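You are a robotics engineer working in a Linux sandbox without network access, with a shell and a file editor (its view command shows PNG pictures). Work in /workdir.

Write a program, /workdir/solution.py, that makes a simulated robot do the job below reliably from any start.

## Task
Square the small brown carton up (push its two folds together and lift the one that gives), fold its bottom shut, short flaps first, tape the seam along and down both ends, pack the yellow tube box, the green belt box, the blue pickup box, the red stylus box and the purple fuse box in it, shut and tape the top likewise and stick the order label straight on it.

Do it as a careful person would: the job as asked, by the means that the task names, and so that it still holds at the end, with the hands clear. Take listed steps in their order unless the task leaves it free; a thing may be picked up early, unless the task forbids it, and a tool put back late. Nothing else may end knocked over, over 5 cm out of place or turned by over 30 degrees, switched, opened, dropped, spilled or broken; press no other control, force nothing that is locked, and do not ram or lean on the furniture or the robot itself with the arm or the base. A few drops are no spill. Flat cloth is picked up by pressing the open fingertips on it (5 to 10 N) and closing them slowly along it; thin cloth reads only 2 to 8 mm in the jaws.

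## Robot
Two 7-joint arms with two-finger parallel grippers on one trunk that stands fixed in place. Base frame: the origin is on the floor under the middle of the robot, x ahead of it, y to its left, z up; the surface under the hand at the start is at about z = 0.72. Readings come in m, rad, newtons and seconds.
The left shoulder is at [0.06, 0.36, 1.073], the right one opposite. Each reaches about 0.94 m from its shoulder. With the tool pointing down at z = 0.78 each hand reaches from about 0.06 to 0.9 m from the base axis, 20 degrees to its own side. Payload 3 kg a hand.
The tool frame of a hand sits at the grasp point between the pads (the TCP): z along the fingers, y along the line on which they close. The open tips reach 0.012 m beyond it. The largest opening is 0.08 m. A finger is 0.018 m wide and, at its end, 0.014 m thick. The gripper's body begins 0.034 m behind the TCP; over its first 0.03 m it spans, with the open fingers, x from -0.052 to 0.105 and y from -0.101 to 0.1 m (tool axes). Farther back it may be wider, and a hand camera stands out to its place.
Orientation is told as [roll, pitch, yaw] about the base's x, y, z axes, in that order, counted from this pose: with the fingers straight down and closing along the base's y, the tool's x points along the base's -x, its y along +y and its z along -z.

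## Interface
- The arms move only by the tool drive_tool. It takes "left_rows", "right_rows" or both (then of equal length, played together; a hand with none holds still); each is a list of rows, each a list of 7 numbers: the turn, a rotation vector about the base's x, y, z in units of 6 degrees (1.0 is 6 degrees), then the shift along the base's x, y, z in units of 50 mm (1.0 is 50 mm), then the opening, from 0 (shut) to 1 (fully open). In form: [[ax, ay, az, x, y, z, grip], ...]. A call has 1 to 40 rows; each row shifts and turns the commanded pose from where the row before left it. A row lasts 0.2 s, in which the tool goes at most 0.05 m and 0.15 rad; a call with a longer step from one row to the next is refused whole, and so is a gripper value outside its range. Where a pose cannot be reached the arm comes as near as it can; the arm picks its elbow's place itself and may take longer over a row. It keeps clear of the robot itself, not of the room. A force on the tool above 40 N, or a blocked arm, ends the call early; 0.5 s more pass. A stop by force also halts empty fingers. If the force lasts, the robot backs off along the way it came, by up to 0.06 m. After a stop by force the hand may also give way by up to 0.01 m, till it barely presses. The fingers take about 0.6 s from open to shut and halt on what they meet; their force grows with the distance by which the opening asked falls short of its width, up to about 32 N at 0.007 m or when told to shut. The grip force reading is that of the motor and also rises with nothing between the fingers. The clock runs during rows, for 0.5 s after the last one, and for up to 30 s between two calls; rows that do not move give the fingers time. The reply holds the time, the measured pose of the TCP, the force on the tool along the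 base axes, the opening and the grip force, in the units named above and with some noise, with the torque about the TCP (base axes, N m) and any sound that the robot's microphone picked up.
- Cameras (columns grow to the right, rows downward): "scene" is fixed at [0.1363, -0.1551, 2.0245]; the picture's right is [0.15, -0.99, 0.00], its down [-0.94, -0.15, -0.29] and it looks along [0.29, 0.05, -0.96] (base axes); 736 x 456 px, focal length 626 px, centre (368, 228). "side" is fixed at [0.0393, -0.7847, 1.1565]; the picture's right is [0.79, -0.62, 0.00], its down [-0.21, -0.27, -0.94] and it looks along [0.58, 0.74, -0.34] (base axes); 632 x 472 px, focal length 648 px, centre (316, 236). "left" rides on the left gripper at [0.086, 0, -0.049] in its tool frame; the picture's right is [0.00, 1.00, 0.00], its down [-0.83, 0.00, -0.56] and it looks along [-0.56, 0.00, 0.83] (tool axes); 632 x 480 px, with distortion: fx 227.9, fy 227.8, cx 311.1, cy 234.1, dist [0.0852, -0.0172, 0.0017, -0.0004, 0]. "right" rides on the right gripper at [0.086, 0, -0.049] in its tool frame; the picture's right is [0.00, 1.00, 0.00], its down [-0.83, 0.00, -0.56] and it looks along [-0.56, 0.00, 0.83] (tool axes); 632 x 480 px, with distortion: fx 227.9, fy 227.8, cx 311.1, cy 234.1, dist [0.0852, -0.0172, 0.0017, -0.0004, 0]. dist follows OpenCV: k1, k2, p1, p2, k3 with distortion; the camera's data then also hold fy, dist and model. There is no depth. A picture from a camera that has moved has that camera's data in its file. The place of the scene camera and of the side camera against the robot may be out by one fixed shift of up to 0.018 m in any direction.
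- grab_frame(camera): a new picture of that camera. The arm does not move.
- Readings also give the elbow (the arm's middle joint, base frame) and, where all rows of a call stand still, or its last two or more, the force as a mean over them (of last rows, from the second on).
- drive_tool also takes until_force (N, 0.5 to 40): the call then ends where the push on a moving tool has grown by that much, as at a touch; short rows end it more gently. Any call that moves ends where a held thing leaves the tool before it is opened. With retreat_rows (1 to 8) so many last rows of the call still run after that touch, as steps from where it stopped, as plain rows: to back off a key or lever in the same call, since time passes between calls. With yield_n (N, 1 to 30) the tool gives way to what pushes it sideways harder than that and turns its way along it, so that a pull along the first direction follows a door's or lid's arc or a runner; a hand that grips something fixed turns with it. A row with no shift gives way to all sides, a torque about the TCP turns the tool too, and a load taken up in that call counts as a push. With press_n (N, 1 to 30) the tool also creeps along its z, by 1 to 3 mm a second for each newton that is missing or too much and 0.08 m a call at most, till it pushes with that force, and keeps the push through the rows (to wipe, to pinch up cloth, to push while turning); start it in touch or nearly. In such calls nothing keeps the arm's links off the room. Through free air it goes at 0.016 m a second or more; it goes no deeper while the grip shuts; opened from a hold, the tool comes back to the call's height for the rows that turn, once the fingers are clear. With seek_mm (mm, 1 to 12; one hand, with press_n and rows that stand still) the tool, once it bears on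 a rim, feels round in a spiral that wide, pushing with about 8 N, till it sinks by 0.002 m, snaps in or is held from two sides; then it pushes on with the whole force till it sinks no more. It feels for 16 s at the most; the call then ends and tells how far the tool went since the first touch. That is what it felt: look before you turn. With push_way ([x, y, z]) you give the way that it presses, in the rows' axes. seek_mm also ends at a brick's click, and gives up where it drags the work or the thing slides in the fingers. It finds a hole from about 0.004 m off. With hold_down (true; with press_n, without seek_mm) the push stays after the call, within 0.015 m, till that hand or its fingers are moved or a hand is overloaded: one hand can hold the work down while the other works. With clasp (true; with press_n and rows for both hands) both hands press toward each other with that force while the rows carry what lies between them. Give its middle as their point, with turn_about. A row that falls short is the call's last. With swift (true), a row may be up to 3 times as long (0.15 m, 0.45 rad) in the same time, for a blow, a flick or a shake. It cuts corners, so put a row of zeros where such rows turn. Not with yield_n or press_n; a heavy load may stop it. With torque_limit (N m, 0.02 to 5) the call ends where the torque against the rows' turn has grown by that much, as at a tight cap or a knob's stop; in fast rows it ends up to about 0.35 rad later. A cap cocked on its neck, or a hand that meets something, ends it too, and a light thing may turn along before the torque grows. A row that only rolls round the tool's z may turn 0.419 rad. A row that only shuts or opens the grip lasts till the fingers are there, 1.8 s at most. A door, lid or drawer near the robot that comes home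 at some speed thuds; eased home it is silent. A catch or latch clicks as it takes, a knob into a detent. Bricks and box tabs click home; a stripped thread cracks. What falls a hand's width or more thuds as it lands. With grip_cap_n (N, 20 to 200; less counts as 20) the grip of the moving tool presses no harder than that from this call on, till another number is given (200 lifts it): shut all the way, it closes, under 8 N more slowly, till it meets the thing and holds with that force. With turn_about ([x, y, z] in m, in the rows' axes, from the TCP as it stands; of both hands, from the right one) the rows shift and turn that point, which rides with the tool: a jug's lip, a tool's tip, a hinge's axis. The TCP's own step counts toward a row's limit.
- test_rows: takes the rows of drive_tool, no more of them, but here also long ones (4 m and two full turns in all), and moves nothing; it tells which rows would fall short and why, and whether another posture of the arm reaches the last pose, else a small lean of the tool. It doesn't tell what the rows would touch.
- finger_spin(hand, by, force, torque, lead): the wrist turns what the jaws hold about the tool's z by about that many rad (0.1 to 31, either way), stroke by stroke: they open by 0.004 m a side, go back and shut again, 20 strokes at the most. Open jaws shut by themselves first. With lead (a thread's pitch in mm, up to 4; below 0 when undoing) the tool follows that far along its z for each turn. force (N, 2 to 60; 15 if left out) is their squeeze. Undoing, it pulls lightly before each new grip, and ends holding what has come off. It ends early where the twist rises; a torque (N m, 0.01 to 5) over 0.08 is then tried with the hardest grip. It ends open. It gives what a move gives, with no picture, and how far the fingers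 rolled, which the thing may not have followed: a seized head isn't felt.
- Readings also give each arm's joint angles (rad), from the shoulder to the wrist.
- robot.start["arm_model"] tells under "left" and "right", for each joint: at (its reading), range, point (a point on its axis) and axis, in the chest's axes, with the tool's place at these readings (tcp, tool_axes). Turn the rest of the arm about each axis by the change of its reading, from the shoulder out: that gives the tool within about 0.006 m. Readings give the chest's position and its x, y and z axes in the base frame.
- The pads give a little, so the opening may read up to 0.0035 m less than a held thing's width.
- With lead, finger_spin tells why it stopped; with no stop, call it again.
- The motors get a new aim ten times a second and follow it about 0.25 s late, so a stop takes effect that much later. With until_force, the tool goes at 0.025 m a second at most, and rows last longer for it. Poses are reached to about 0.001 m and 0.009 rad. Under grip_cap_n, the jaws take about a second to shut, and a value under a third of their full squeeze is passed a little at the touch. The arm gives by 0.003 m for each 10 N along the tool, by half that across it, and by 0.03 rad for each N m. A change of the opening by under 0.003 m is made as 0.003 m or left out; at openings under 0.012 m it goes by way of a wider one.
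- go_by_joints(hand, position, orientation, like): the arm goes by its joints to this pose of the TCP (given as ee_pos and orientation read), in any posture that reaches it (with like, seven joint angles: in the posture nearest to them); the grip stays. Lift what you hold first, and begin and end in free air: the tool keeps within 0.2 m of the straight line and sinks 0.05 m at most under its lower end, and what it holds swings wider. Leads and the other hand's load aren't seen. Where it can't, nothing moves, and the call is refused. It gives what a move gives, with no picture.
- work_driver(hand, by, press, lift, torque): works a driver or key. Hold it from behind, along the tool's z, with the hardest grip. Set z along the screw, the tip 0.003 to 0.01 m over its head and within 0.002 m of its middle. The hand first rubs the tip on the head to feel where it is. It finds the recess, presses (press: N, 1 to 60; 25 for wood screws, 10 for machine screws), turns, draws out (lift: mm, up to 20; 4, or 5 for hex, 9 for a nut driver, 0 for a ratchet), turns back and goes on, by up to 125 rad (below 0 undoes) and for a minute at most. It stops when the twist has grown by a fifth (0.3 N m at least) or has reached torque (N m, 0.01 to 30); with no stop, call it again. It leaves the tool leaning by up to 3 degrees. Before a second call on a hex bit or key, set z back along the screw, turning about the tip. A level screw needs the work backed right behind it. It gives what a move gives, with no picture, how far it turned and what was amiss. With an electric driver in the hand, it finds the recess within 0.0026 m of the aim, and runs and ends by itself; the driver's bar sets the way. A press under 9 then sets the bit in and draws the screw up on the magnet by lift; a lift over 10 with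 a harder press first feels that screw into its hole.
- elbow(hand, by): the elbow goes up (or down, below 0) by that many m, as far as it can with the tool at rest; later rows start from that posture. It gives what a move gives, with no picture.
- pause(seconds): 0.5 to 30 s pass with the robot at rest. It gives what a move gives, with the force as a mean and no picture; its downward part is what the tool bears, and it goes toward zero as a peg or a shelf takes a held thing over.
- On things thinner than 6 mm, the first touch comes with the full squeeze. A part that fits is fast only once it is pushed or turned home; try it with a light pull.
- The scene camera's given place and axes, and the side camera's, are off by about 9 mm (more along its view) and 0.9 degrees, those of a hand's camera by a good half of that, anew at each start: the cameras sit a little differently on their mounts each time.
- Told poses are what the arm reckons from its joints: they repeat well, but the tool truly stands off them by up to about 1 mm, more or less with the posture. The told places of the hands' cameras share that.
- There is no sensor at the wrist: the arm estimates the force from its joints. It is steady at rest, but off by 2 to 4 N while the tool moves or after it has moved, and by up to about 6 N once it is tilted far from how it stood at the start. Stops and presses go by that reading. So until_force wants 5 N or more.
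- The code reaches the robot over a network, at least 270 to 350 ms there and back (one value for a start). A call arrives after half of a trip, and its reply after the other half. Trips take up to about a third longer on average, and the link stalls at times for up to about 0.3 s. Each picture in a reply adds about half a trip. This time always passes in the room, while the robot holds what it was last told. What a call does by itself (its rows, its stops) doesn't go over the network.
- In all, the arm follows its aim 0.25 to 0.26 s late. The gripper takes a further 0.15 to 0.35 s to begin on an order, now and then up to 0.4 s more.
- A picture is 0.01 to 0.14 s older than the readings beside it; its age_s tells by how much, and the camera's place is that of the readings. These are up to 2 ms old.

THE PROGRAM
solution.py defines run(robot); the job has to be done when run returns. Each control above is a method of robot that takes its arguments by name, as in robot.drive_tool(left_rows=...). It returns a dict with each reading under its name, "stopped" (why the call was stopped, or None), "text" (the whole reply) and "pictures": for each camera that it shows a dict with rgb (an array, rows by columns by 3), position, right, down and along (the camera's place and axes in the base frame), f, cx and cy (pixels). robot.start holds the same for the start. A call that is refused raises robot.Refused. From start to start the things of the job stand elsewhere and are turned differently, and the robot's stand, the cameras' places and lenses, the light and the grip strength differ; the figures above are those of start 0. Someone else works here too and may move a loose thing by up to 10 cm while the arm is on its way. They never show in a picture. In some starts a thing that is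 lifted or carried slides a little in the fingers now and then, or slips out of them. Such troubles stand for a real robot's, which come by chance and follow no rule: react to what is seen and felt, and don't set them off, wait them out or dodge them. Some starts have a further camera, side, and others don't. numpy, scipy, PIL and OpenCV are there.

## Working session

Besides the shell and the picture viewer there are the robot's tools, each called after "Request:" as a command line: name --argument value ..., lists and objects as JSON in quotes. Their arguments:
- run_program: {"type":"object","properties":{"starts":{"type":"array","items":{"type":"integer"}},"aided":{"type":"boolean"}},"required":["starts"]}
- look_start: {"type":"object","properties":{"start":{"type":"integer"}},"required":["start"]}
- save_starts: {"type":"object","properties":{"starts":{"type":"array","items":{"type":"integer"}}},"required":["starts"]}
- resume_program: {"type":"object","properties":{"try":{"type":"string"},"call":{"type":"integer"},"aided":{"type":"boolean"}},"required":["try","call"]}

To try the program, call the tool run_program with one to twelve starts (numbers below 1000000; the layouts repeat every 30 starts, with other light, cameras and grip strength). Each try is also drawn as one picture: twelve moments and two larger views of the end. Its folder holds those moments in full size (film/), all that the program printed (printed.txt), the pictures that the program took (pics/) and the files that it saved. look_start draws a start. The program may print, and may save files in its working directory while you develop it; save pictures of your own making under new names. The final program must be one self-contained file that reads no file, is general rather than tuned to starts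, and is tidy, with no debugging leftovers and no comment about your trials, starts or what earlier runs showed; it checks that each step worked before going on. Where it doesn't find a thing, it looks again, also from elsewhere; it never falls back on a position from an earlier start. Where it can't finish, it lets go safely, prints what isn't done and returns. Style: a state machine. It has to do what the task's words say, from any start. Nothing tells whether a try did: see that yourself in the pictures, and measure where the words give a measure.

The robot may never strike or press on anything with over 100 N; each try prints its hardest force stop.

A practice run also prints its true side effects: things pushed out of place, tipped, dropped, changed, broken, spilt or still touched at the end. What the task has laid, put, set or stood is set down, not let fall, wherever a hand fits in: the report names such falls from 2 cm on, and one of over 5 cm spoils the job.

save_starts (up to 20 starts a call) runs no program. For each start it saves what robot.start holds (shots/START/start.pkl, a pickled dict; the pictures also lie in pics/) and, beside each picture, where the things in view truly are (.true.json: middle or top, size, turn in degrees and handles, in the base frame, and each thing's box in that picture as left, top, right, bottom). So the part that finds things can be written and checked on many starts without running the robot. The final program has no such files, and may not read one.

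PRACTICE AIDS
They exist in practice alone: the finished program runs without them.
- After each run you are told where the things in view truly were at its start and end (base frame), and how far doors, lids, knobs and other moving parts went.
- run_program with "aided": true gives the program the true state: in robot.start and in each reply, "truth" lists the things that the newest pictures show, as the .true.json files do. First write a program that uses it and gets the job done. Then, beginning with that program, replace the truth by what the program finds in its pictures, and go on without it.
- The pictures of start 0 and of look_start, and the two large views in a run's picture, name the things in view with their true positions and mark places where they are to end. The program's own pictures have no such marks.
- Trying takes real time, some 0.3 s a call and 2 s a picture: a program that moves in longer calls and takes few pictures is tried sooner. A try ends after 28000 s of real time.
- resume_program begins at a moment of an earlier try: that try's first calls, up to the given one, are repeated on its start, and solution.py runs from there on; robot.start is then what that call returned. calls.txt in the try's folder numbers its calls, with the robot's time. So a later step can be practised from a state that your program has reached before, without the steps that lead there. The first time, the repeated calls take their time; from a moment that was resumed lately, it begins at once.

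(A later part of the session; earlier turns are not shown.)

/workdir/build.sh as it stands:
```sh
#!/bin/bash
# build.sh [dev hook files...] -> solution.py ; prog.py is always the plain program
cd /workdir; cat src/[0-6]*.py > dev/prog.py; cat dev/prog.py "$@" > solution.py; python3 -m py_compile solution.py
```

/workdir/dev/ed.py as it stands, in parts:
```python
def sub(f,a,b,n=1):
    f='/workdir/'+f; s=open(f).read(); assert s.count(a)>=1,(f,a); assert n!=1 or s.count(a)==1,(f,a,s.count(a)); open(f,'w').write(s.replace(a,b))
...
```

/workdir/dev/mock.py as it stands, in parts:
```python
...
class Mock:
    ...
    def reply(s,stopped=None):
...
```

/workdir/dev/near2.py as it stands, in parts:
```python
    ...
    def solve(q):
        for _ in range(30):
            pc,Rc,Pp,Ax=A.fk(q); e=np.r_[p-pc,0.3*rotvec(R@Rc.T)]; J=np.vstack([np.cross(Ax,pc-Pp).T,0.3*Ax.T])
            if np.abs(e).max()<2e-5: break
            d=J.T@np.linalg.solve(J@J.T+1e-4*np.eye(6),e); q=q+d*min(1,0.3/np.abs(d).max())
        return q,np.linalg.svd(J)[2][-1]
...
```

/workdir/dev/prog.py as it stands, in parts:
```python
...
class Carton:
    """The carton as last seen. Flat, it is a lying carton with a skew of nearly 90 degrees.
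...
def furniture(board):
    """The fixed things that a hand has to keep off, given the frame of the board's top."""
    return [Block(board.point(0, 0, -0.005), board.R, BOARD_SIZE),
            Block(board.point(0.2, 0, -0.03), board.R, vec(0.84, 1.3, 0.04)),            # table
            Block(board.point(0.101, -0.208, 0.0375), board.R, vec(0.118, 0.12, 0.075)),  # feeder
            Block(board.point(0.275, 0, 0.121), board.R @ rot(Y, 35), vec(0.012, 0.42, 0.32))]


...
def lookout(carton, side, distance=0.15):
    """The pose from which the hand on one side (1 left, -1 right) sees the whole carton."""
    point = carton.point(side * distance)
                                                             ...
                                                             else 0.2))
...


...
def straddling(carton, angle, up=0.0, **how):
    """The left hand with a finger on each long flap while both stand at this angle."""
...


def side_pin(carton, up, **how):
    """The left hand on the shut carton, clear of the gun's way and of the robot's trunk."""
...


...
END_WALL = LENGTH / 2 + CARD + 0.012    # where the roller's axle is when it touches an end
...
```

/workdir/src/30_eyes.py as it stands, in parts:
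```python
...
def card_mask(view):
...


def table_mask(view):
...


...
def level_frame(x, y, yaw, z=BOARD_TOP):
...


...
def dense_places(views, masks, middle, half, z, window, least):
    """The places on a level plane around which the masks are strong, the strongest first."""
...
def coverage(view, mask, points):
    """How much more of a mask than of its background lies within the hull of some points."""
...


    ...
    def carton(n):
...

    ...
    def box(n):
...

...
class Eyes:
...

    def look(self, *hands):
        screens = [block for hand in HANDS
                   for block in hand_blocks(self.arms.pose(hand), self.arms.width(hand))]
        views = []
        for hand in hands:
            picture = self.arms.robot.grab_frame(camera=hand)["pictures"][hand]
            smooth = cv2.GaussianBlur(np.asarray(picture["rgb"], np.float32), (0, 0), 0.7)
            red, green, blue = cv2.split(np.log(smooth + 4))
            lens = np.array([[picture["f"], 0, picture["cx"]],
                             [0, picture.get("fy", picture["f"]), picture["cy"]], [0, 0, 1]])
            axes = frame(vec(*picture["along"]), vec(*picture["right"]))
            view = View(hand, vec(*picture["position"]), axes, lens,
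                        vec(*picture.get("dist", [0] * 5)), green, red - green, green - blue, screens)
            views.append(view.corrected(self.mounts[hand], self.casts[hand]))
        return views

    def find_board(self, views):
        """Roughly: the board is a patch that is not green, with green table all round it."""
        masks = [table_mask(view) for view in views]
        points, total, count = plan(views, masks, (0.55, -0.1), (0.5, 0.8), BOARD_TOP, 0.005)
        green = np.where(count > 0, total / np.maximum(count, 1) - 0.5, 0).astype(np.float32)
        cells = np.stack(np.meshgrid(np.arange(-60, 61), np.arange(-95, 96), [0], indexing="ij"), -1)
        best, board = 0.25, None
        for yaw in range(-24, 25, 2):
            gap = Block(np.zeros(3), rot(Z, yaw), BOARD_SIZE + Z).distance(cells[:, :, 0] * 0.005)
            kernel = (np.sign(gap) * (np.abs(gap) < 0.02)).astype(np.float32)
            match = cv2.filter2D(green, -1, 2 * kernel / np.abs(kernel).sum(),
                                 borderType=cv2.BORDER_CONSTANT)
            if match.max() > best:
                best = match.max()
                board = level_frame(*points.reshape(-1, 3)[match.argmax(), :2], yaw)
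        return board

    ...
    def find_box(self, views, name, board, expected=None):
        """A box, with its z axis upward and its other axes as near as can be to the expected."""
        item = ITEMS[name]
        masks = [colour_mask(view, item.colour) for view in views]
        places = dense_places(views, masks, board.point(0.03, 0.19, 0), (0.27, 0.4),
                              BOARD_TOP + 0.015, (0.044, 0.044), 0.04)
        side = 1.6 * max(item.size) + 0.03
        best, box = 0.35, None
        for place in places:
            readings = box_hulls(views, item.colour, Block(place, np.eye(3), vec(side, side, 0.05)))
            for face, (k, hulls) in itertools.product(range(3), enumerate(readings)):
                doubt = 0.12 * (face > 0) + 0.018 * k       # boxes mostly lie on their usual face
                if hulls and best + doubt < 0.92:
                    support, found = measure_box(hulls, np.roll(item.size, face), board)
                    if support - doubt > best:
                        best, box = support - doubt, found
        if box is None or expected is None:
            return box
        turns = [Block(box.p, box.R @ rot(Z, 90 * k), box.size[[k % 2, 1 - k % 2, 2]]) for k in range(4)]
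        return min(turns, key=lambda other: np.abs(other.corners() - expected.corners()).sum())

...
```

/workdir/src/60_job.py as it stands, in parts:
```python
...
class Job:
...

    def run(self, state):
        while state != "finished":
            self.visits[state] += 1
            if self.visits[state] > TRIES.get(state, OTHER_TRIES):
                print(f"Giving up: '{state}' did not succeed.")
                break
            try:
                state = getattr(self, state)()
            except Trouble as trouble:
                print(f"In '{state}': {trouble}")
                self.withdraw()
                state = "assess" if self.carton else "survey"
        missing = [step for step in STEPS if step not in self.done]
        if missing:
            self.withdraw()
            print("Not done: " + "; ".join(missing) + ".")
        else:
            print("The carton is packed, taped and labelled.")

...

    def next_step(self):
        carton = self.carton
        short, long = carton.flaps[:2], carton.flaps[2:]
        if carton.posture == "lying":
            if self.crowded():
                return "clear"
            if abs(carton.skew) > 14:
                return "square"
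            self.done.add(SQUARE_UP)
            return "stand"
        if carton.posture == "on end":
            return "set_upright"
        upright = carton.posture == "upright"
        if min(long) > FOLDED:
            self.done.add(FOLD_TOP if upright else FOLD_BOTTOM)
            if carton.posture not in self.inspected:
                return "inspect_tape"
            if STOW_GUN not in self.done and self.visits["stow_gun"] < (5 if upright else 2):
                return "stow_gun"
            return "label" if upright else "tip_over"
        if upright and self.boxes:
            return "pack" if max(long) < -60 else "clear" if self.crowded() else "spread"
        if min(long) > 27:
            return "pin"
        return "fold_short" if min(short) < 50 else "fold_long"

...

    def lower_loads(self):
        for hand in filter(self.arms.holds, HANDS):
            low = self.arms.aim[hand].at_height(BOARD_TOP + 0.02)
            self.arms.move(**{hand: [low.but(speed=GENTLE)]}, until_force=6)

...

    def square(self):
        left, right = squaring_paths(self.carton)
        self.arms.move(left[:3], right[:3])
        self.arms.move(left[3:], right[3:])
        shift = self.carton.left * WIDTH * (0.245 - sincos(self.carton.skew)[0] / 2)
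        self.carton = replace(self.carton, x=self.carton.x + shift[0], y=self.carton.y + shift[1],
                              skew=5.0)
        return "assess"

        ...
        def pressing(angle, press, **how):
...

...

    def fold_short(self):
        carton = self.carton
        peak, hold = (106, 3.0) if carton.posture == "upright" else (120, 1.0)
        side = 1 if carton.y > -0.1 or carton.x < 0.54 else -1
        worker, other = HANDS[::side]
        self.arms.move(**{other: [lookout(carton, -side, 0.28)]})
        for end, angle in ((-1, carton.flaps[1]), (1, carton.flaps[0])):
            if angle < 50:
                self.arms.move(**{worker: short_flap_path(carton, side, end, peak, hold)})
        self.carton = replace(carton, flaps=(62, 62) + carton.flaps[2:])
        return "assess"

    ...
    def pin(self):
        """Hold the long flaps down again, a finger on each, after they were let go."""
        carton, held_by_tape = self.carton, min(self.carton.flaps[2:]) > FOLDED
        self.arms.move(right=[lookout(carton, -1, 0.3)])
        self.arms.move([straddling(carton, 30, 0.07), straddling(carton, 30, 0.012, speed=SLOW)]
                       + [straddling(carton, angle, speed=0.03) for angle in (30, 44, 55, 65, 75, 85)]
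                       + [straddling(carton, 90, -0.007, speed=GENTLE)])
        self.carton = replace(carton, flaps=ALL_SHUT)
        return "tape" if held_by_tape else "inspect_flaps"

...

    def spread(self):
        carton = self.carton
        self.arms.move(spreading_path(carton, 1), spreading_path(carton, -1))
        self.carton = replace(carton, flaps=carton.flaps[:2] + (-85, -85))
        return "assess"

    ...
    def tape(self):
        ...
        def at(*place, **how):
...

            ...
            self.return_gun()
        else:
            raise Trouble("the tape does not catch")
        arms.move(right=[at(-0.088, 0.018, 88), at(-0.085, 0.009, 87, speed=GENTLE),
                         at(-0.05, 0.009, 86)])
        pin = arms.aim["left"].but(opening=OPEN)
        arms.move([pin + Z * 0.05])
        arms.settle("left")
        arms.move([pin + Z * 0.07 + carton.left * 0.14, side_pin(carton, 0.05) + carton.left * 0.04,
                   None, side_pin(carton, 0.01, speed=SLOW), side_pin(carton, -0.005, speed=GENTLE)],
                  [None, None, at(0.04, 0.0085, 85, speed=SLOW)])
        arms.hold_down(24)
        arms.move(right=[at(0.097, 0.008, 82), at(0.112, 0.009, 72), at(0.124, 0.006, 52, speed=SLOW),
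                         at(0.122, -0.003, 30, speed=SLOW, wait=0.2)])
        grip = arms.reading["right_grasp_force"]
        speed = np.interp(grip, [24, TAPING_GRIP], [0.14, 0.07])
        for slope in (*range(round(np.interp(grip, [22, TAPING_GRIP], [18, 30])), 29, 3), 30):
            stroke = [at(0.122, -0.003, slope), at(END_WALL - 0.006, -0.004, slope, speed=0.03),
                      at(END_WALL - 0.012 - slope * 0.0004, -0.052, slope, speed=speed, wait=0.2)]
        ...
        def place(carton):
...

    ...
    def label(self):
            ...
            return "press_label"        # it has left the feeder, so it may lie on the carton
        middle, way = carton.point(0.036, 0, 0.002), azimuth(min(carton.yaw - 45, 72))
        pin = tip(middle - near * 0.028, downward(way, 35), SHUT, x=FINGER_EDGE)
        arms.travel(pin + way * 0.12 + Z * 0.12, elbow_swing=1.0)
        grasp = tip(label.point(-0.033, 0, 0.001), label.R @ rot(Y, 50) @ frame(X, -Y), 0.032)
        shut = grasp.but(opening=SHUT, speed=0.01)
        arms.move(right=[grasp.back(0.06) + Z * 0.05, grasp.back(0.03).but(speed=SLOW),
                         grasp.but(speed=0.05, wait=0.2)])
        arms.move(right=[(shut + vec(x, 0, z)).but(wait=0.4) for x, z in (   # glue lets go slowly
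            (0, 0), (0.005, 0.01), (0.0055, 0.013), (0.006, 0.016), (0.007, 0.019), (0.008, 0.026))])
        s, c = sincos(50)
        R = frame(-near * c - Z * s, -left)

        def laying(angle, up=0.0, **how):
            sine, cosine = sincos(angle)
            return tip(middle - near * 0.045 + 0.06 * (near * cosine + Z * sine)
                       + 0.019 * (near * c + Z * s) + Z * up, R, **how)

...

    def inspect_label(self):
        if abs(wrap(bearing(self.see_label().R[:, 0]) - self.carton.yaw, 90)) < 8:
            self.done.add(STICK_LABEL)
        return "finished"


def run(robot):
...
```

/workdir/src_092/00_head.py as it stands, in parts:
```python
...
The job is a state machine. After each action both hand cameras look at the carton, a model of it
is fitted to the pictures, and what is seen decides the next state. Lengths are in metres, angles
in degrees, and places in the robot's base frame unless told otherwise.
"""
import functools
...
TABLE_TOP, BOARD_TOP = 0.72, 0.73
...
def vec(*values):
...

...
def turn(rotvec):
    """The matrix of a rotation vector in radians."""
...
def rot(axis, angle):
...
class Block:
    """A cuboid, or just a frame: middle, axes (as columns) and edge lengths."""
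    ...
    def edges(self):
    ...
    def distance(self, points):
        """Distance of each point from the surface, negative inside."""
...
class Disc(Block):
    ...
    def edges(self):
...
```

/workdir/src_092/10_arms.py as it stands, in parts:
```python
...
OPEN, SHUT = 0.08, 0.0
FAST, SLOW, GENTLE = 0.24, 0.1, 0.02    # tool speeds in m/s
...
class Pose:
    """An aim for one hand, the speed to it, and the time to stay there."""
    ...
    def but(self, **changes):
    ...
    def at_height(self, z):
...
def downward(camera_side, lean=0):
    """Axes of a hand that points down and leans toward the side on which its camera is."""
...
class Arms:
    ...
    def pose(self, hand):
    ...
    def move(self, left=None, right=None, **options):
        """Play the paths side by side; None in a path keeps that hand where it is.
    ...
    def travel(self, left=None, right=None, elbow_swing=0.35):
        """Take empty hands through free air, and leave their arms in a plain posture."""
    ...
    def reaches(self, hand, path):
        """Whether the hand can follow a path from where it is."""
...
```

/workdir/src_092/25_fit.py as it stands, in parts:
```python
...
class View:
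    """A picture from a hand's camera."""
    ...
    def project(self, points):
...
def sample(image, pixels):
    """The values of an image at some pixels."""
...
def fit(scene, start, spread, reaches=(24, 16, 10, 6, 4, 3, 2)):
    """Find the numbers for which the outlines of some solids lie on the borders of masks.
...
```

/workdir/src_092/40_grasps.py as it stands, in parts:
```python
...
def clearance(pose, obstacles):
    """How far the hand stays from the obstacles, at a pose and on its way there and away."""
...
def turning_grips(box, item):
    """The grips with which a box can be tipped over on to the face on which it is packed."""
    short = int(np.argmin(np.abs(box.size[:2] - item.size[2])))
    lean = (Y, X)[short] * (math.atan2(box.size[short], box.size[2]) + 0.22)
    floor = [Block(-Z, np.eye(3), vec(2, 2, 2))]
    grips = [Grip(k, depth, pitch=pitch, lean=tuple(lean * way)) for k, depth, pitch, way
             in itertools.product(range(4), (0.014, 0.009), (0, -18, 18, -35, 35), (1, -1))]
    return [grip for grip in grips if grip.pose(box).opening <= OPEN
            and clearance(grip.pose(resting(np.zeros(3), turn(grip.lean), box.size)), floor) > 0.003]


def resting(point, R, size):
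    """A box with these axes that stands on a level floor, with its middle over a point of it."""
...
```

```bash
cd /workdir; ls runs/094_start2029/pics | head -20; ls runs/094_start2029; python3 -c "
import cv2
im=cv2.imread('start0/pics/000_scene.png'); print(im.shape); cv2.imwrite('v/b.png',cv2.resize(im,None,fx=2,fy=2,interpolation=cv2.INTER_CUBIC))"
```

```text
000_left.json
000_left.png
000_right.json
000_right.png
000_scene.json
000_scene.png
000_side.json
000_side.png
002_left.json
002_left.png
003_right.json
003_right.png
007_left.json
007_left.png
008_right.json
008_right.png
011_left.json
011_left.png
012_right.json
012_right.png
calls.txt
film
film.png
grabs.pkl
joints.txt
log.txt
pics
printed.txt
solution.py
states.pkl
(456, 736, 3)
```

View /workdir/runs/094_start2029/film.png

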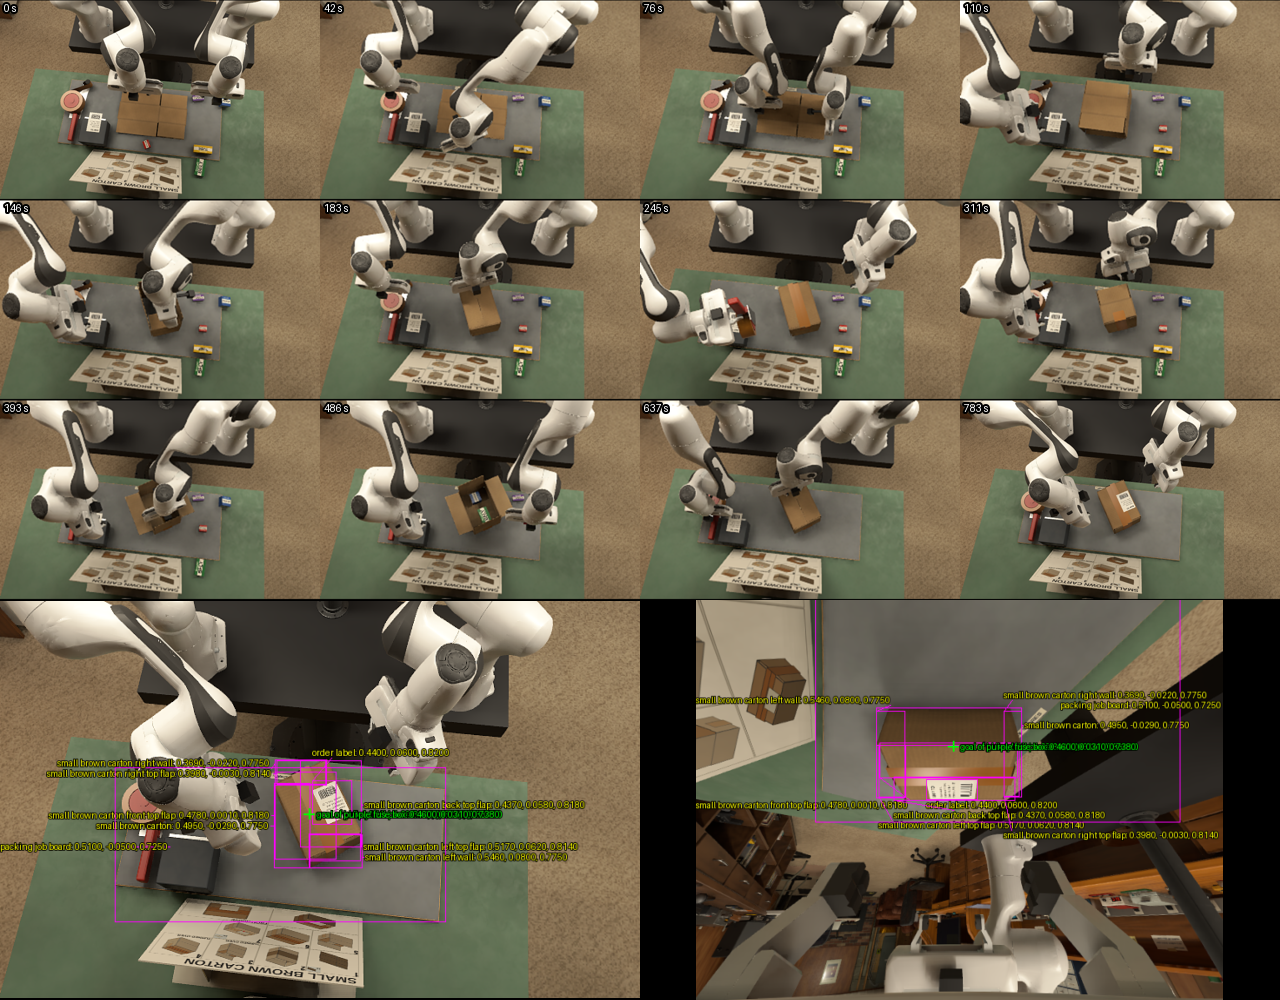

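```bash
cd /workdir; cp -r src src_094; ./build.sh; awk 'length>100{print FILENAME": "FNR": "length": "$0}' src/*.py; python3 -m pyflakes dev/prog.py 2>&1 | head; python3 - <<'E'
import ast,re,collections
s=open('dev/prog.py').read(); t=ast.parse(s)
names=set()
for n in ast.walk(t):
    if isinstance(n,(ast.FunctionDef,ast.ClassDef)): names.add(n.name)
for n in t.body:
    if isinstance(n,ast.Assign):
        for x in ast.walk(n):
            if isinstance(x,ast.Name) and isinstance(x.ctx,ast.Store): names.add(x.id)
for n in sorted(names):
    c=len(re.findall(r'\b'+n+r'\b',s))
    if c<2: print('unused',n)
# unused locals / args
for f in ast.walk(t):
    if isinstance(f,ast.FunctionDef):
        st={x.id for x in ast.walk(f) if isinstance(x,ast.Name) and isinstance(x.ctx,ast.Store)}|{a.arg for a in f.args.args}
        ld={x.id for x in ast.walk(f) if isinstance(x,ast.Name) and isinstance(x.ctx,ast.Load)}
        u=st-ld-{'_','self'}
        if u: print(f.name,u)
        if not ast.get_docstring(f) and f.end_lineno-f.lineno>12: print('nodoc',f.name)
E
```

```text
src/10_arms.py: 139: 103:         self.move([self.aim["left"].but(wait=0.8)], press_n=force, push_way=[0, 0, -1], hold_down=True)
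src/10_arms.py: 171: 102:         self.heard += "".join(line for line in reply["text"].splitlines() if line.startswith("heard"))
src/25_fit.py: 29: 102:         return np.stack([x * gain + p2 * r, y * gain + p1 * r, np.ones_like(x)], -1) @ self.lens[:2].T
src/25_fit.py: 126: 103:             step = np.linalg.solve(weighted @ slopes + np.eye(len(start)), weighted @ offsets - change)
src/30_eyes.py: 39: 101:     """A map of masks on a level plane, rows along x: their sum and how many views show each cell."""
src/30_eyes.py: 200: 103:             guesses += [(sum(coverage(view, mask, points + place) for view, mask in zip(views, masks)),
src/30_eyes.py: 229: 101:     likely = -0.015 < off_board < 0.06 and tilted.R[2, 2] > 0.93    # a little, over the board's edge
src/30_eyes.py: 296: 102:                         vec(*picture.get("dist", [0] * 5)), green, red - green, green - blue, screens)
src/30_eyes.py: 305: 101:         cells = np.stack(np.meshgrid(np.arange(-60, 61), np.arange(-95, 96), [0], indexing="ij"), -1)
src/30_eyes.py: 325: 101:         boards, cards = [1 - table_mask(view) for view in views], [card_mask(view) for view in views]
src/30_eyes.py: 326: 103:         places = dense_places(views, cards, board.p, (0.3, 0.4), BOARD_TOP + 0.007, (0.22, 0.335), 0.5)
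src/30_eyes.py: 334: 103:             slab, panels = furniture(level_frame(*n[12:15]))[:1], Carton("lying", *n[15:], 88).panels()
src/30_eyes.py: 376: 105:         turns = [Block(box.p, box.R @ rot(Z, 90 * k), box.size[[k % 2, 1 - k % 2, 2]]) for k in range(4)]
src/30_eyes.py: 388: 104:                 return sum(sample(mask, view.project(points)).sum() for view, mask in zip(views, masks))
src/30_eyes.py: 408: 101:         slide, support = fit(scene, np.zeros(3), [0.01, 0.002, 0.004], (60, 40, 24, 16, 10, 6, 4, 3))
src/40_grasps.py: 70: 101:         return (abs(self.offset) * 20 - self.depth * 120 + abs(self.pitch) / 40 + abs(self.roll) / 12
src/40_grasps.py: 103: 101:             and clearance(grip.pose(resting(np.zeros(3), turn(grip.lean), box.size)), floor) > 0.003]
src/60_job.py: 52: 103:         arms.travel(*(Pose(vec(0.44, y, 1.06) + elsewhere, downward(-X), OPEN) for y in (0.14, -0.32)))
src/60_job.py: 212: 103:         arms.move(right=[pressing(angle, 0.004, speed=0.06) for angle in (3, 6, 10, 15, 20, 24, tilt)])
src/60_job.py: 286: 102:         arms.move([(hold + Z * 0.1).but(speed=FAST), (hold + Z * 0.04).but(speed=0.15), hold], rising)
src/60_job.py: 305: 102:                        + [straddling(carton, angle, speed=0.03) for angle in (30, 44, 55, 65, 75, 85)]
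src/60_job.py: 339: 101:             self.arms.move(**{holder: [hold.but(wait=0.2), hold + Z * 0.06, lookout(carton, -side)]})
src/60_job.py: 442: 102:                 arms.move(right=[at(-0.127, -0.03, 97, speed=0.12), at(-0.12, -0.064, 97, speed=SLOW),
src/60_job.py: 444: 102:                                  at(0.026 - END_WALL, -0.006, 97, speed=0.06), at(-0.105, 0.018, 97)])
src/60_job.py: 456: 101:                    None, side_pin(carton, 0.01, speed=SLOW), side_pin(carton, -0.005, speed=GENTLE)],
src/60_job.py: 459: 102:         arms.move(right=[at(0.097, 0.008, 82), at(0.112, 0.009, 72), at(0.124, 0.006, 52, speed=SLOW),
src/60_job.py: 606: 103:             if self.arms.reaches("left", [taking, taking.at_height(0.93), pose.at_height(0.93), pose]):
src/60_job.py: 695: 101:             (0, 0), (0.005, 0.01), (0.0055, 0.013), (0.006, 0.016), (0.007, 0.019), (0.008, 0.026))])
src/60_job.py: 706: 102:                    (shut + vec(-0.05, 0, 0.12)).but(speed=0.15), laying(55, 0.05), laying(55, 0.008)])
python3.13: No module named pyflakes
unused __add__
unused __sub__
box_hulls {'reading'}
entry {'eye'}
nodoc look
nodoc run
nodoc next_step
```

```bash
cd /workdir; cat dev/ed.py; python3 - <<'EOF'
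exec(open('dev/ed.py').read())
A_='src/10_arms.py';F_='src/25_fit.py';E_='src/30_eyes.py';G_='src/40_grasps.py';J_='src/60_job.py';H_='src/00_head.py'
sub(A_,'''        self.move([self.aim["left"].but(wait=0.8)], press_n=force, push_way=[0, 0, -1], hold_down=True)''',
'''        self.move([self.aim["left"].but(wait=0.8)], press_n=force, push_way=[0, 0, -1],
                  hold_down=True)''')
sub(A_,'''        self.heard += "".join(line for line in reply["text"].splitlines() if line.startswith("heard"))''',
'''        self.heard += "".join(line for line in reply["text"].splitlines()
                              if line.startswith("heard"))''')
sub(F_,'''        return np.stack([x * gain + p2 * r, y * gain + p1 * r, np.ones_like(x)], -1) @ self.lens[:2].T''',
'''        bent = np.stack([x * gain + p2 * r, y * gain + p1 * r, np.ones_like(x)], -1)
        return bent @ self.lens[:2].T''')
sub(F_,'''            step = np.linalg.solve(weighted @ slopes + np.eye(len(start)), weighted @ offsets - change)''',
'''            step = np.linalg.solve(weighted @ slopes + np.eye(len(start)),
                                   weighted @ offsets - change)''')
sub(E_,'''"""A map of masks on a level plane, rows along x: their sum and how many views show each cell."""''',
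'''"""A map on a level plane, rows along x: the masks' sum and how many views show each cell."""''')
sub(E_,'''            guesses += [(sum(coverage(view, mask, points + place) for view, mask in zip(views, masks)),
                         replace(shape, x=place[0], y=place[1])) for place in places]''',
'''            for place in places:
                card = sum(coverage(view, mask, points + place) for view, mask in zip(views, masks))
                guesses.append((card, replace(shape, x=place[0], y=place[1])))''')
sub(E_,'''0.93    # a little, over the board's edge''','''0.93    # astride the board's edge''')
sub(E_,'''            view = View(hand, vec(*picture["position"]), axes, lens,
                        vec(*picture.get("dist", [0] * 5)), green, red - green, green - blue, screens)''',
'''            view = View(hand, vec(*picture["position"]), axes, lens, vec(*picture["dist"]),
                        green, red - green, green - blue, screens)''')
sub(E_,'''        cells = np.stack(np.meshgrid(np.arange(-60, 61), np.arange(-95, 96), [0], indexing="ij"), -1)
''','''        cells = np.moveaxis(np.mgrid[-60:61, -95:96, 0:1], 0, -1)[:, :, 0] * 0.005
''')
sub(E_,'''.distance(cells[:, :, 0] * 0.005)''','''.distance(cells)''')
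sub(E_,'''        boards, cards = [1 - table_mask(view) for view in views], [card_mask(view) for view in views]
        places = dense_places(views, cards, board.p, (0.3, 0.4), BOARD_TOP + 0.007, (0.22, 0.335), 0.5)''',
'''        boards = [1 - table_mask(view) for view in views]
        cards = [card_mask(view) for view in views]
        places = dense_places(views, cards, board.p, (0.3, 0.4), BOARD_TOP + 0.007,
                              (0.22, 0.335), 0.5)''')
sub(E_,'''            slab, panels = furniture(level_frame(*n[12:15]))[:1], Carton("lying", *n[15:], 88).panels()''',
'''            slab = furniture(level_frame(*n[12:15]))[:1]
            panels = Carton("lying", *n[15:], 88).panels()''')
sub(E_,'''        turns = [Block(box.p, box.R @ rot(Z, 90 * k), box.size[[k % 2, 1 - k % 2, 2]]) for k in range(4)]''',
'''        turns = [Block(box.p, box.R @ rot(Z, 90 * k), box.size[[k % 2, 1 - k % 2, 2]])
                 for k in range(4)]''')
sub(E_,'''                return sum(sample(mask, view.project(points)).sum() for view, mask in zip(views, masks))''',
'''                return sum(sample(mask, view.project(points)).sum()
                           for view, mask in zip(views, masks))''')
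sub(E_,'''        slide, support = fit(scene, np.zeros(3), [0.01, 0.002, 0.004], (60, 40, 24, 16, 10, 6, 4, 3))''',
'''        slide, support = fit(scene, np.zeros(3), [0.01, 0.002, 0.004],
                             (60, 40, 24, 16, 10, 6, 4, 3))''')
sub(E_,'''    def look(self, *hands):
''','''    def look(self, *hands):
        """New views from the cameras of these hands."""
''')
sub(G_,'''        return (abs(self.offset) * 20 - self.depth * 120 + abs(self.pitch) / 40 + abs(self.roll) / 12
                + abs(self.yaw) / 15)''','''        return (abs(self.offset) * 20 - self.depth * 120 + abs(self.pitch) / 40
                + abs(self.roll) / 12 + abs(self.yaw) / 15)''')
sub(G_,'''    return [grip for grip in grips if grip.pose(box).opening <= OPEN
            and clearance(grip.pose(resting(np.zeros(3), turn(grip.lean), box.size)), floor) > 0.003]''',
'''    return [grip for grip in grips if grip.pose(box).opening <= OPEN and clearance(
        grip.pose(resting(np.zeros(3), turn(grip.lean), box.size)), floor) > 0.003]''')
sub(J_,'''        arms.travel(*(Pose(vec(0.44, y, 1.06) + elsewhere, downward(-X), OPEN) for y in (0.14, -0.32)))''',
'''        arms.travel(*(Pose(vec(0.44, y, 1.06) + elsewhere, downward(-X), OPEN)
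                      for y in (0.14, -0.32)))''')
sub(J_,'''        arms.move(right=[pressing(angle, 0.004, speed=0.06) for angle in (3, 6, 10, 15, 20, 24, tilt)])''',
'''        arms.move(right=[pressing(angle, 0.004, speed=0.06)
                         for angle in (3, 6, 10, 15, 20, 24, tilt)])''')
sub(J_,'''        arms.move([(hold + Z * 0.1).but(speed=FAST), (hold + Z * 0.04).but(speed=0.15), hold], rising)''',
'''        arms.move([(hold + Z * 0.1).but(speed=FAST), (hold + Z * 0.04).but(speed=0.15), hold],
                  rising)''')
sub(J_,'''        self.arms.move([straddling(carton, 30, 0.07), straddling(carton, 30, 0.012, speed=SLOW)]
                       + [straddling(carton, angle, speed=0.03) for angle in (30, 44, 55, 65, 75, 85)]
                       + [straddling(carton, 90, -0.007, speed=GENTLE)])''',
'''        shutting = [straddling(carton, angle, speed=0.03) for angle in (30, 44, 55, 65, 75, 85)]
        self.arms.move([straddling(carton, 30, 0.07), straddling(carton, 30, 0.012, speed=SLOW),
                        *shutting, straddling(carton, 90, -0.007, speed=GENTLE)])''')
sub(J_,'''            self.arms.move(**{holder: [hold.but(wait=0.2), hold + Z * 0.06, lookout(carton, -side)]})''',
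'''            self.arms.move(**{holder: [hold.but(wait=0.2), hold + Z * 0.06,
                                       lookout(carton, -side)]})''')
sub(J_,'''                arms.move(right=[at(-0.127, -0.03, 97, speed=0.12), at(-0.12, -0.064, 97, speed=SLOW),
                                 at(0.008 - END_WALL, -0.064, 97, speed=0.03),
                                 at(0.026 - END_WALL, -0.006, 97, speed=0.06), at(-0.105, 0.018, 97)])''',
'''                arms.move(right=[at(-0.127, -0.03, 97, speed=0.12),
                                 at(-0.12, -0.064, 97, speed=SLOW),
                                 at(0.008 - END_WALL, -0.064, 97, speed=0.03),
                                 at(0.026 - END_WALL, -0.006, 97, speed=0.06),
                                 at(-0.105, 0.018, 97)])''')
sub(J_,'''        arms.move([pin + Z * 0.07 + carton.left * 0.14, side_pin(carton, 0.05) + carton.left * 0.04,
                   None, side_pin(carton, 0.01, speed=SLOW), side_pin(carton, -0.005, speed=GENTLE)],''',
'''        arms.move([pin + Z * 0.07 + carton.left * 0.14, side_pin(carton, 0.05) + carton.left * 0.04,
                   None, side_pin(carton, 0.01, speed=SLOW),
                   side_pin(carton, -0.005, speed=GENTLE)],''')
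sub(J_,'''        arms.move(right=[at(0.097, 0.008, 82), at(0.112, 0.009, 72), at(0.124, 0.006, 52, speed=SLOW),
                         at(0.122''','''        arms.move(right=[at(0.097, 0.008, 82), at(0.112, 0.009, 72),
                         at(0.124, 0.006, 52, speed=SLOW),
                         at(0.122''')
sub(J_,'''            if self.arms.reaches("left", [taking, taking.at_height(0.93), pose.at_height(0.93), pose]):''',
'''            path = [taking, taking.at_height(0.93), pose.at_height(0.93), pose]
            if self.arms.reaches("left", path):''')
sub(J_,'''        arms.move(right=[(shut + vec(x, 0, z)).but(wait=0.4) for x, z in (   # glue lets go slowly
            (0, 0), (0.005, 0.01), (0.0055, 0.013), (0.006, 0.016), (0.007, 0.019), (0.008, 0.026))])''',
'''        peeling = ((0, 0), (0.005, 0.01), (0.0055, 0.013), (0.006, 0.016), (0.007, 0.019),
                   (0.008, 0.026))      # with a rest at each place, as glue lets go slowly
        arms.move(right=[(shut + vec(x, 0, z)).but(wait=0.4) for x, z in peeling])''')
sub(J_,'''                   (shut + vec(-0.05, 0, 0.12)).but(speed=0.15), laying(55, 0.05), laying(55, 0.008)])''',
'''                   (shut + vec(-0.05, 0, 0.12)).but(speed=0.15),
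                   laying(55, 0.05), laying(55, 0.008)])''')
sub(J_,'''    def run(self, state):
''','''    def run(self, state):
        """Go from state to state; after any trouble, let go and look at the carton anew."""
''')
sub(J_,'''    def next_step(self):
''','''    def next_step(self):
        """The state that the carton, as last seen, calls for."""
''')
sub(J_,'''    def square(self):
''','''    def square(self):
        """Open the flat carton into a tube."""
''')
sub(J_,'''    def fold_short(self):
''','''    def fold_short(self):
        """Bend the short flaps in so far that they stay about level."""
''')
sub(J_,'''    def spread(self):
''','''    def spread(self):
        """Bend the long top flaps outward, to make room for the hand that packs."""
''')
sub(J_,'''    def inspect_label(self):
''','''    def inspect_label(self):
        """See that the label lies on the carton, in line with its edges."""
''')
sub(J_,'''    def lower_loads(self):
''','''    def lower_loads(self):
        """Lower each hand that still holds something till its load rests."""
''')
sub(H_,'''is fitted to the pictures, and what is seen decides the next state. Lengths are in metres, angles
in degrees, and places in the robot's base frame unless told otherwise.
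''','''is fitted to the pictures, and what is seen decides the next state. The usual way through is:

    survey, clear, square, stand,
    fold_short, fold_long, inspect_flaps, tape, inspect_tape, stow_gun,     (the bottom)
    tip_over, set_upright, spread, pack,
    fold_short, fold_long, inspect_flaps, tape, inspect_tape, stow_gun,     (the top)
    label, press_label, inspect_label

Lengths are in metres, angles in degrees, and places in the robot's base frame unless told
otherwise.
''')
EOF
./build.sh; awk 'length>100{print FILENAME": "FNR": "length": "$0}' src/*.py; export OMP_NUM_THREADS=1; python3 dev/mock.py 2 2>/dev/null | tail -3; python3 -c "
import numpy as np
a=np.stack(np.meshgrid(np.arange(-60, 61), np.arange(-95, 96), [0], indexing='ij'), -1)[:,:,0]*0.005
b=np.moveaxis(np.mgrid[-60:61, -95:96, 0:1], 0, -1)[:, :, 0] * 0.005
print(a.shape,b.shape,np.abs(a-b).max())"; cat start0/pics/000_left.json | head -c 600
```

```text
def sub(f,a,b,n=1):
    f='/workdir/'+f; s=open(f).read(); assert s.count(a)>=1,(f,a); assert n!=1 or s.count(a)==1,(f,a,s.count(a)); open(f,'w').write(s.replace(a,b))
def between(f,a,b,new):
    f='/workdir/'+f; s=open(f).read(); i=s.index(a); j=s.index(b,i) if b else len(s); open(f,'w').write(s[:i]+new+s[j:])
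E,J,P,A,T,G='src/30_eyes.py','src/60_job.py','src/50_paths.py','src/10_arms.py','src/20_things.py','src/40_grasps.py'
The carton is packed, taped and labelled.
539.3499999999999 178 {'survey': 1, 'clear': 1, 'assess': 8, 'square': 1, 'stand': 1, 'fold_short': 2, 'fold_long': 2, 'inspect_flaps': 2, 'tape': 2, 'inspect_tape': 2, 'stow_gun': 2, 'tip_over': 1, 'set_upright': 1, 'spread': 1, 'pack': 5, 'label': 1, 'press_label': 1, 'inspect_label': 1}
1 8 ["In 'tape': the held thing left the tool", 'The carton is packed, taped and labelled.']
(121, 191, 3) (121, 191, 3) 0.0
{"position": [0.5307, 0.1665, 1.0928], "right": [0.0002, 1.0, -0.0005], "down": [0.8261, 0.0002, 0.5635], "along": [0.5635, -0.0006, -0.8261], "f": 227.9, "cx": 311.1, "cy": 234.1, "fy": 227.8, "dist": [0.0852, -0.0172, 0.0017, -0.0004, 0], "model": "radial", "age_s": 0.045}
```

```bash
cd /workdir; python3 - <<'EOF'
exec(open('dev/ed.py').read())
sub(E,'''            view = View(hand, vec(*picture["position"]), axes, lens, vec(*picture["dist"]),
                        green, red - green, green - blue, screens)''','''            bend = vec(*picture.get("dist", [0] * 5))
            view = View(hand, vec(*picture["position"]), axes, lens, bend, green, red - green,
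                        green - blue, screens)''')
EOF
./build.sh; export OMP_NUM_THREADS=1; python3 dev/mock.py 2 2>/dev/null | tail -2; cmp solution.py dev/prog.py && echo plain; grep -n -i 'truth\|open(\|import os\|pickle' solution.py
```

```text
539.3499999999999 178 {'survey': 1, 'clear': 1, 'assess': 8, 'square': 1, 'stand': 1, 'fold_short': 2, 'fold_long': 2, 'inspect_flaps': 2, 'tape': 2, 'inspect_tape': 2, 'stow_gun': 2, 'tip_over': 1, 'set_upright': 1, 'spread': 1, 'pack': 5, 'label': 1, 'press_label': 1, 'inspect_label': 1}
1 8 ["In 'tape': the held thing left the tool", 'The carton is packed, taped and labelled.']
plain
```

Request:
run_program --starts '[3000,3001,3003,3006,3009,3013,3017,3020,3025,3028]'

```text
start 3000: the program ran to its end; ended at 666 s after 243 calls; force stops 0; side effects: none; picture: runs/095_start3000/film.png
truly, at the start (base frame, m): small brown carton middle [0.528, -0.084, 0.732], turned -90.0 degrees; yellow tube box middle [0.679, 0.102, 0.747], turned -90.0 degrees; small brown carton inside top [0.491, -0.084, 0.801], turned -90.0 degrees; green belt box middle [0.599, 0.103, 0.741], turned -90.0 degrees; blue pickup box middle [0.514, 0.148, 0.747], turned -90.0 degrees; red stylus box middle [0.513, 0.068, 0.743], turned -90.0 degrees; purple fuse box middle [0.434, 0.104, 0.741], turned -90.0 degrees; order label middle [0.614, -0.41, 0.805], turned -90.0 degrees; small brown carton right wall middle [0.527, -0.252, 0.734], turned to 2.0 degrees (shut 90.0, open 0.0); small brown carton back wall middle [0.527, -0.219, 0.74], turned to 178.0 degrees (shut 90.0, open 0.0); small brown carton right bottom flap middle [0.453, -0.251, 0.734], turned to -0.0 degrees (shut 90.0, open 0.0); small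 brown carton back bottom flap middle [0.449, -0.219, 0.74], turned to 0.0 degrees (shut 90.0, open 0.0); small brown carton right top flap middle [0.6, -0.252, 0.734], turned to -0.0 degrees (shut 90.0, open 0.0); small brown carton back top flap middle [0.604, -0.22, 0.74], turned to 0.0 degrees (shut 90.0, open 0.0); packing job board middle [0.552, -0.202, 0.725], turned -90.0 degrees; label feeder middle [0.652, -0.41, 0.767], turned -90.0 degrees
truly, at the end (base frame, m): small brown carton middle [0.519, -0.186, 0.775], turned -158.0 degrees; yellow tube box middle [0.531, -0.101, 0.754], turned 22.0 degrees; small brown carton inside top [0.494, -0.122, 0.738], turned -158.0 degrees; green belt box middle [0.532, -0.102, 0.782], turned 22.0 degrees; blue pickup box middle [0.436, -0.143, 0.754], turned -159.0 degrees; red stylus box middle [0.521, 0.137, 0.743], turned -101.0 degrees; purple fuse box middle [0.438, -0.143, 0.782], turned -160.0 degrees; order label middle [0.478, -0.091, 0.82], turned -68.0 degrees; small brown carton front top flap middle [0.507, -0.154, 0.818], turned to 90.3 degrees (shut 90.0, open 0.0); small brown carton back top flap middle [0.475, -0.092, 0.818], turned to 90.3 degrees (shut 90.0, open 0.0); small brown carton back wall middle [0.462, -0.06, 0.775], turned to 92.9 degrees (shut 90.0, open 0.0); small brown carton left top flap middle [0.554, -0.1, 0.814], turned to 89.9 degrees (shut 90.0, open 0.0); small brown carton right top flap middle [0.427, -0.147, 0.814], turned to 89.9 degrees (shut 90.0, open 0.0); packing job board middle [0.552, -0.202, 0.725], turned -90.0 degrees; small brown carton left wall middle [0.585, -0.085, 0.775], turned to 87.1 degrees (shut 90.0, open 0.0); small brown carton right wall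 middle [0.396, -0.161, 0.775], turned to 87.1 degrees (shut 90.0, open 0.0)
truly, parts that move: small brown carton right wall turns from 90 (shut) to 0 (open) degrees: 2 at the start, 2 to 124.8 on the way, 87.1 at the end; small brown carton back wall turns from 90 (shut) to 0 (open) degrees: 178 at the start, 55.2 to 178 on the way, 92.9 at the end; small brown carton right bottom flap turns from 90 (shut) to 0 (open) degrees: -0 at the start, -0 to 90 on the way, 89.7 at the end; small brown carton back bottom flap turns from 90 (shut) to 0 (open) degrees: 0 at the start, -1.5 to 90.4 on the way, 90 at the end; small brown carton right top flap turns from 90 (shut) to 0 (open) degrees: -0 at the start, -0 to 90 on the way, 89.9 at the end; small brown carton back top flap turns from 90 (shut) to 0 (open) degrees: 0 at the start, -100.1 to 90.4 on the way, 90.3 at the end; small brown carton left wall turns from 90 (shut) to 0 (open) degrees: 2 at the start, 2 to 124.8 on the way, 87.1 at the end; small brown carton left top flap turns from 90 (shut) to 0 (open) degrees: 0 at the start, 0 to 90 on the way, 89.9 at the end
In 'pack': the red stylus box is not between the fingers
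The carton is packed, taped and labelled.

start 3001: the program ran to its end; ended at 691 s after 277 calls; force stops 0; side effects: none; picture: runs/095_start3001/film.png
truly, at the start (base frame, m): small brown carton middle [0.635, 0.118, 0.732], turned -90.0 degrees; yellow tube box middle [0.857, 0.286, 0.742], turned 63.0 degrees; small brown carton inside top [0.598, 0.117, 0.801], turned -90.0 degrees; green belt box middle [0.705, 0.305, 0.741], turned -90.0 degrees; blue pickup box middle [0.538, 0.398, 0.745], turned 97.0 degrees; red stylus box middle [0.62, 0.27, 0.743], turned -90.0 degrees; purple fuse box middle [0.562, 0.3, 0.741], turned -116.0 degrees; order label middle [0.723, -0.208, 0.805], turned -90.0 degrees; small brown carton back bottom flap middle [0.557, -0.017, 0.74], turned to 0.0 degrees (shut 90.0, open 0.0); small brown carton right bottom flap middle [0.561, -0.05, 0.734], turned to -0.0 degrees (shut 90.0, open 0.0); small brown carton back wall middle [0.635, -0.017, 0.74], turned to 178.0 degrees (shut 90.0, open 0.0); small brown carton right wall middle [0.635, -0.05, 0.734], turned to 2.0 degrees (shut 90.0, open 0.0); small brown carton front bottom flap middle [0.557, 0.118, 0.732], turned to 0.0 degrees (shut 90.0, open 0.0); packing job board middle [0.66, 0.0, 0.725], turned -90.0 degrees; small brown carton left bottom flap middle [0.561, 0.15, 0.738], turned to 0.0 degrees (shut 90.0, open 0.0); small brown carton back top flap middle [0.713, -0.017, 0.74], turned to 0.0 degrees (shut 90.0, open 0.0)
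truly, at the end (base frame, m): small brown carton middle [0.608, -0.049, 0.775], turned -180.0 degrees; yellow tube box middle [0.653, 0.028, 0.754], turned 180.0 degrees; small brown carton inside top [0.607, 0.02, 0.738], turned -180.0 degrees; green belt box middle [0.652, 0.029, 0.782], turned 1.0 degrees; blue pickup box middle [0.547, 0.028, 0.754], turned -2.0 degrees; red stylus box middle [0.592, 0.008, 0.746], turned 90.0 degrees; purple fuse box middle [0.548, 0.026, 0.782], turned 179.0 degrees; order label middle [0.606, 0.057, 0.82], turned -89.0 degrees; small brown carton back top flap middle [0.6, 0.055, 0.818], turned to 90.3 degrees (shut 90.0, open 0.0); small brown carton front top flap middle [0.607, -0.015, 0.818], turned to 90.3 degrees (shut 90.0, open 0.0); small brown carton back wall middle [0.6, 0.089, 0.775], turned to 92.8 degrees (shut 90.0, open 0.0); small brown carton right top flap middle [0.536, 0.021, 0.814], turned to 90.0 degrees (shut 90.0, open 0.0); small brown carton left top flap middle [0.671, 0.019, 0.814], turned to 89.9 degrees (shut 90.0, open 0.0); small brown carton left wall middle [0.706, 0.021, 0.775], turned to 87.2 degrees (shut 90.0, open 0.0); small brown carton right wall middle [0.502, 0.019, 0.775], turned to 87.2 degrees (shut 90.0, open 0.0); label feeder middle [0.761, -0.208, 0.767], turned -90.0 degrees
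truly, parts that move: small brown carton back bottom flap turns from 90 (shut) to 0 (open) degrees: 0 at the start, -1.5 to 90.3 on the way, 90 at the end; small brown carton right bottom flap turns from 90 (shut) to 0 (open) degrees: -0 at the start, -0 to 91.3 on the way, 89.7 at the end; small brown carton back wall turns from 90 (shut) to 0 (open) degrees: 178 at the start, 56.5 to 178 on the way, 92.8 at the end; small brown carton right wall turns from 90 (shut) to 0 (open) degrees: 2 at the start, 2 to 123.5 on the way, 87.2 at the end; small brown carton front bottom flap turns from 90 (shut) to 0 (open) degrees: 0 at the start, 0 to 90.4 on the way, 90 at the end; small brown carton left bottom flap turns from 90 (shut) to 0 (open) degrees: 0 at the start, 0 to 91.1 on the way, 89.7 at the end; small brown carton back top flap turns from 90 (shut) to 0 (open) degrees: 0 at the start, -100.4 to 90.3 on the way, 90.3 at the end; small brown carton left wall turns from 90 (shut) to 0 (open) degrees: 2 at the start, 2 to 123.5 on the way, 87.2 at the end
In 'pack': the green belt box is not between the fingers
The carton is packed, taped and labelled.

start 3003: the program ran to its end; ended at 689 s after 257 calls; force stops 0; side effects: none; picture: runs/095_start3003/film.png
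truly, at the start (base frame, m): small brown carton middle [0.435, 0.068, 0.732], turned -90.0 degrees; yellow tube box middle [0.585, 0.255, 0.747], turned -90.0 degrees; small brown carton inside top [0.398, 0.067, 0.801], turned -90.0 degrees; green belt box middle [0.505, 0.255, 0.741], turned -90.0 degrees; blue pickup box middle [0.366, 0.329, 0.747], turned 95.0 degrees; red stylus box middle [0.651, 0.192, 0.733], turned 96.0 degrees; purple fuse box middle [0.34, 0.255, 0.741], turned -90.0 degrees; order label middle [0.523, -0.258, 0.805], turned -90.0 degrees; carton leaflet middle [0.733, -0.05, 0.853], turned -90.0 degrees; small brown carton back top flap middle [0.513, -0.067, 0.74], turned to 0.0 degrees (shut 90.0, open 0.0); label feeder middle [0.561, -0.258, 0.767], turned -90.0 degrees; small brown carton back wall middle [0.435, -0.067, 0.74], turned to 178.0 degrees (shut 90.0, open 0.0); packing job board middle [0.46, -0.05, 0.725], turned -90.0 degrees; small brown carton front top flap middle [0.513, 0.068, 0.732], turned to 0.0 degrees (shut 90.0, open 0.0); small brown carton left top flap middle [0.509, 0.1, 0.738], turned to 0.0 degrees (shut 90.0, open 0.0); small brown carton back bottom flap middle [0.357, -0.067, 0.74], turned to 0.0 degrees (shut 90.0, open 0.0)
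truly, at the end (base frame, m): small brown carton middle [0.442, -0.064, 0.775], turned -145.0 degrees; yellow tube box middle [0.436, 0.025, 0.754], turned 35.0 degrees; small brown carton inside top [0.403, -0.007, 0.738], turned -145.0 degrees; green belt box middle [0.436, 0.025, 0.782], turned 34.0 degrees; blue pickup box middle [0.35, -0.037, 0.754], turned 33.0 degrees; red stylus box middle [0.398, -0.026, 0.746], turned -57.0 degrees; purple fuse box middle [0.35, -0.038, 0.782], turned -147.0 degrees; order label middle [0.38, 0.021, 0.82], turned -55.0 degrees; small brown carton back top flap middle [0.378, 0.018, 0.818], turned to 90.3 degrees (shut 90.0, open 0.0); small brown carton front top flap middle [0.423, -0.035, 0.818], turned to 90.3 degrees (shut 90.0, open 0.0); small brown carton back wall middle [0.358, 0.046, 0.775], turned to 92.8 degrees (shut 90.0, open 0.0); small brown carton right top flap middle [0.344, -0.046, 0.814], turned to 90.0 degrees (shut 90.0, open 0.0); small brown carton left top flap middle [0.457, 0.029, 0.814], turned to 90.0 degrees (shut 90.0, open 0.0); label feeder middle [0.561, -0.258, 0.767], turned -90.0 degrees; small brown carton left wall middle [0.484, 0.05, 0.775], turned to 87.2 degrees (shut 90.0, open 0.0); small brown carton right wall middle [0.317, -0.067, 0.775], turned to 87.2 degrees (shut 90.0, open 0.0)
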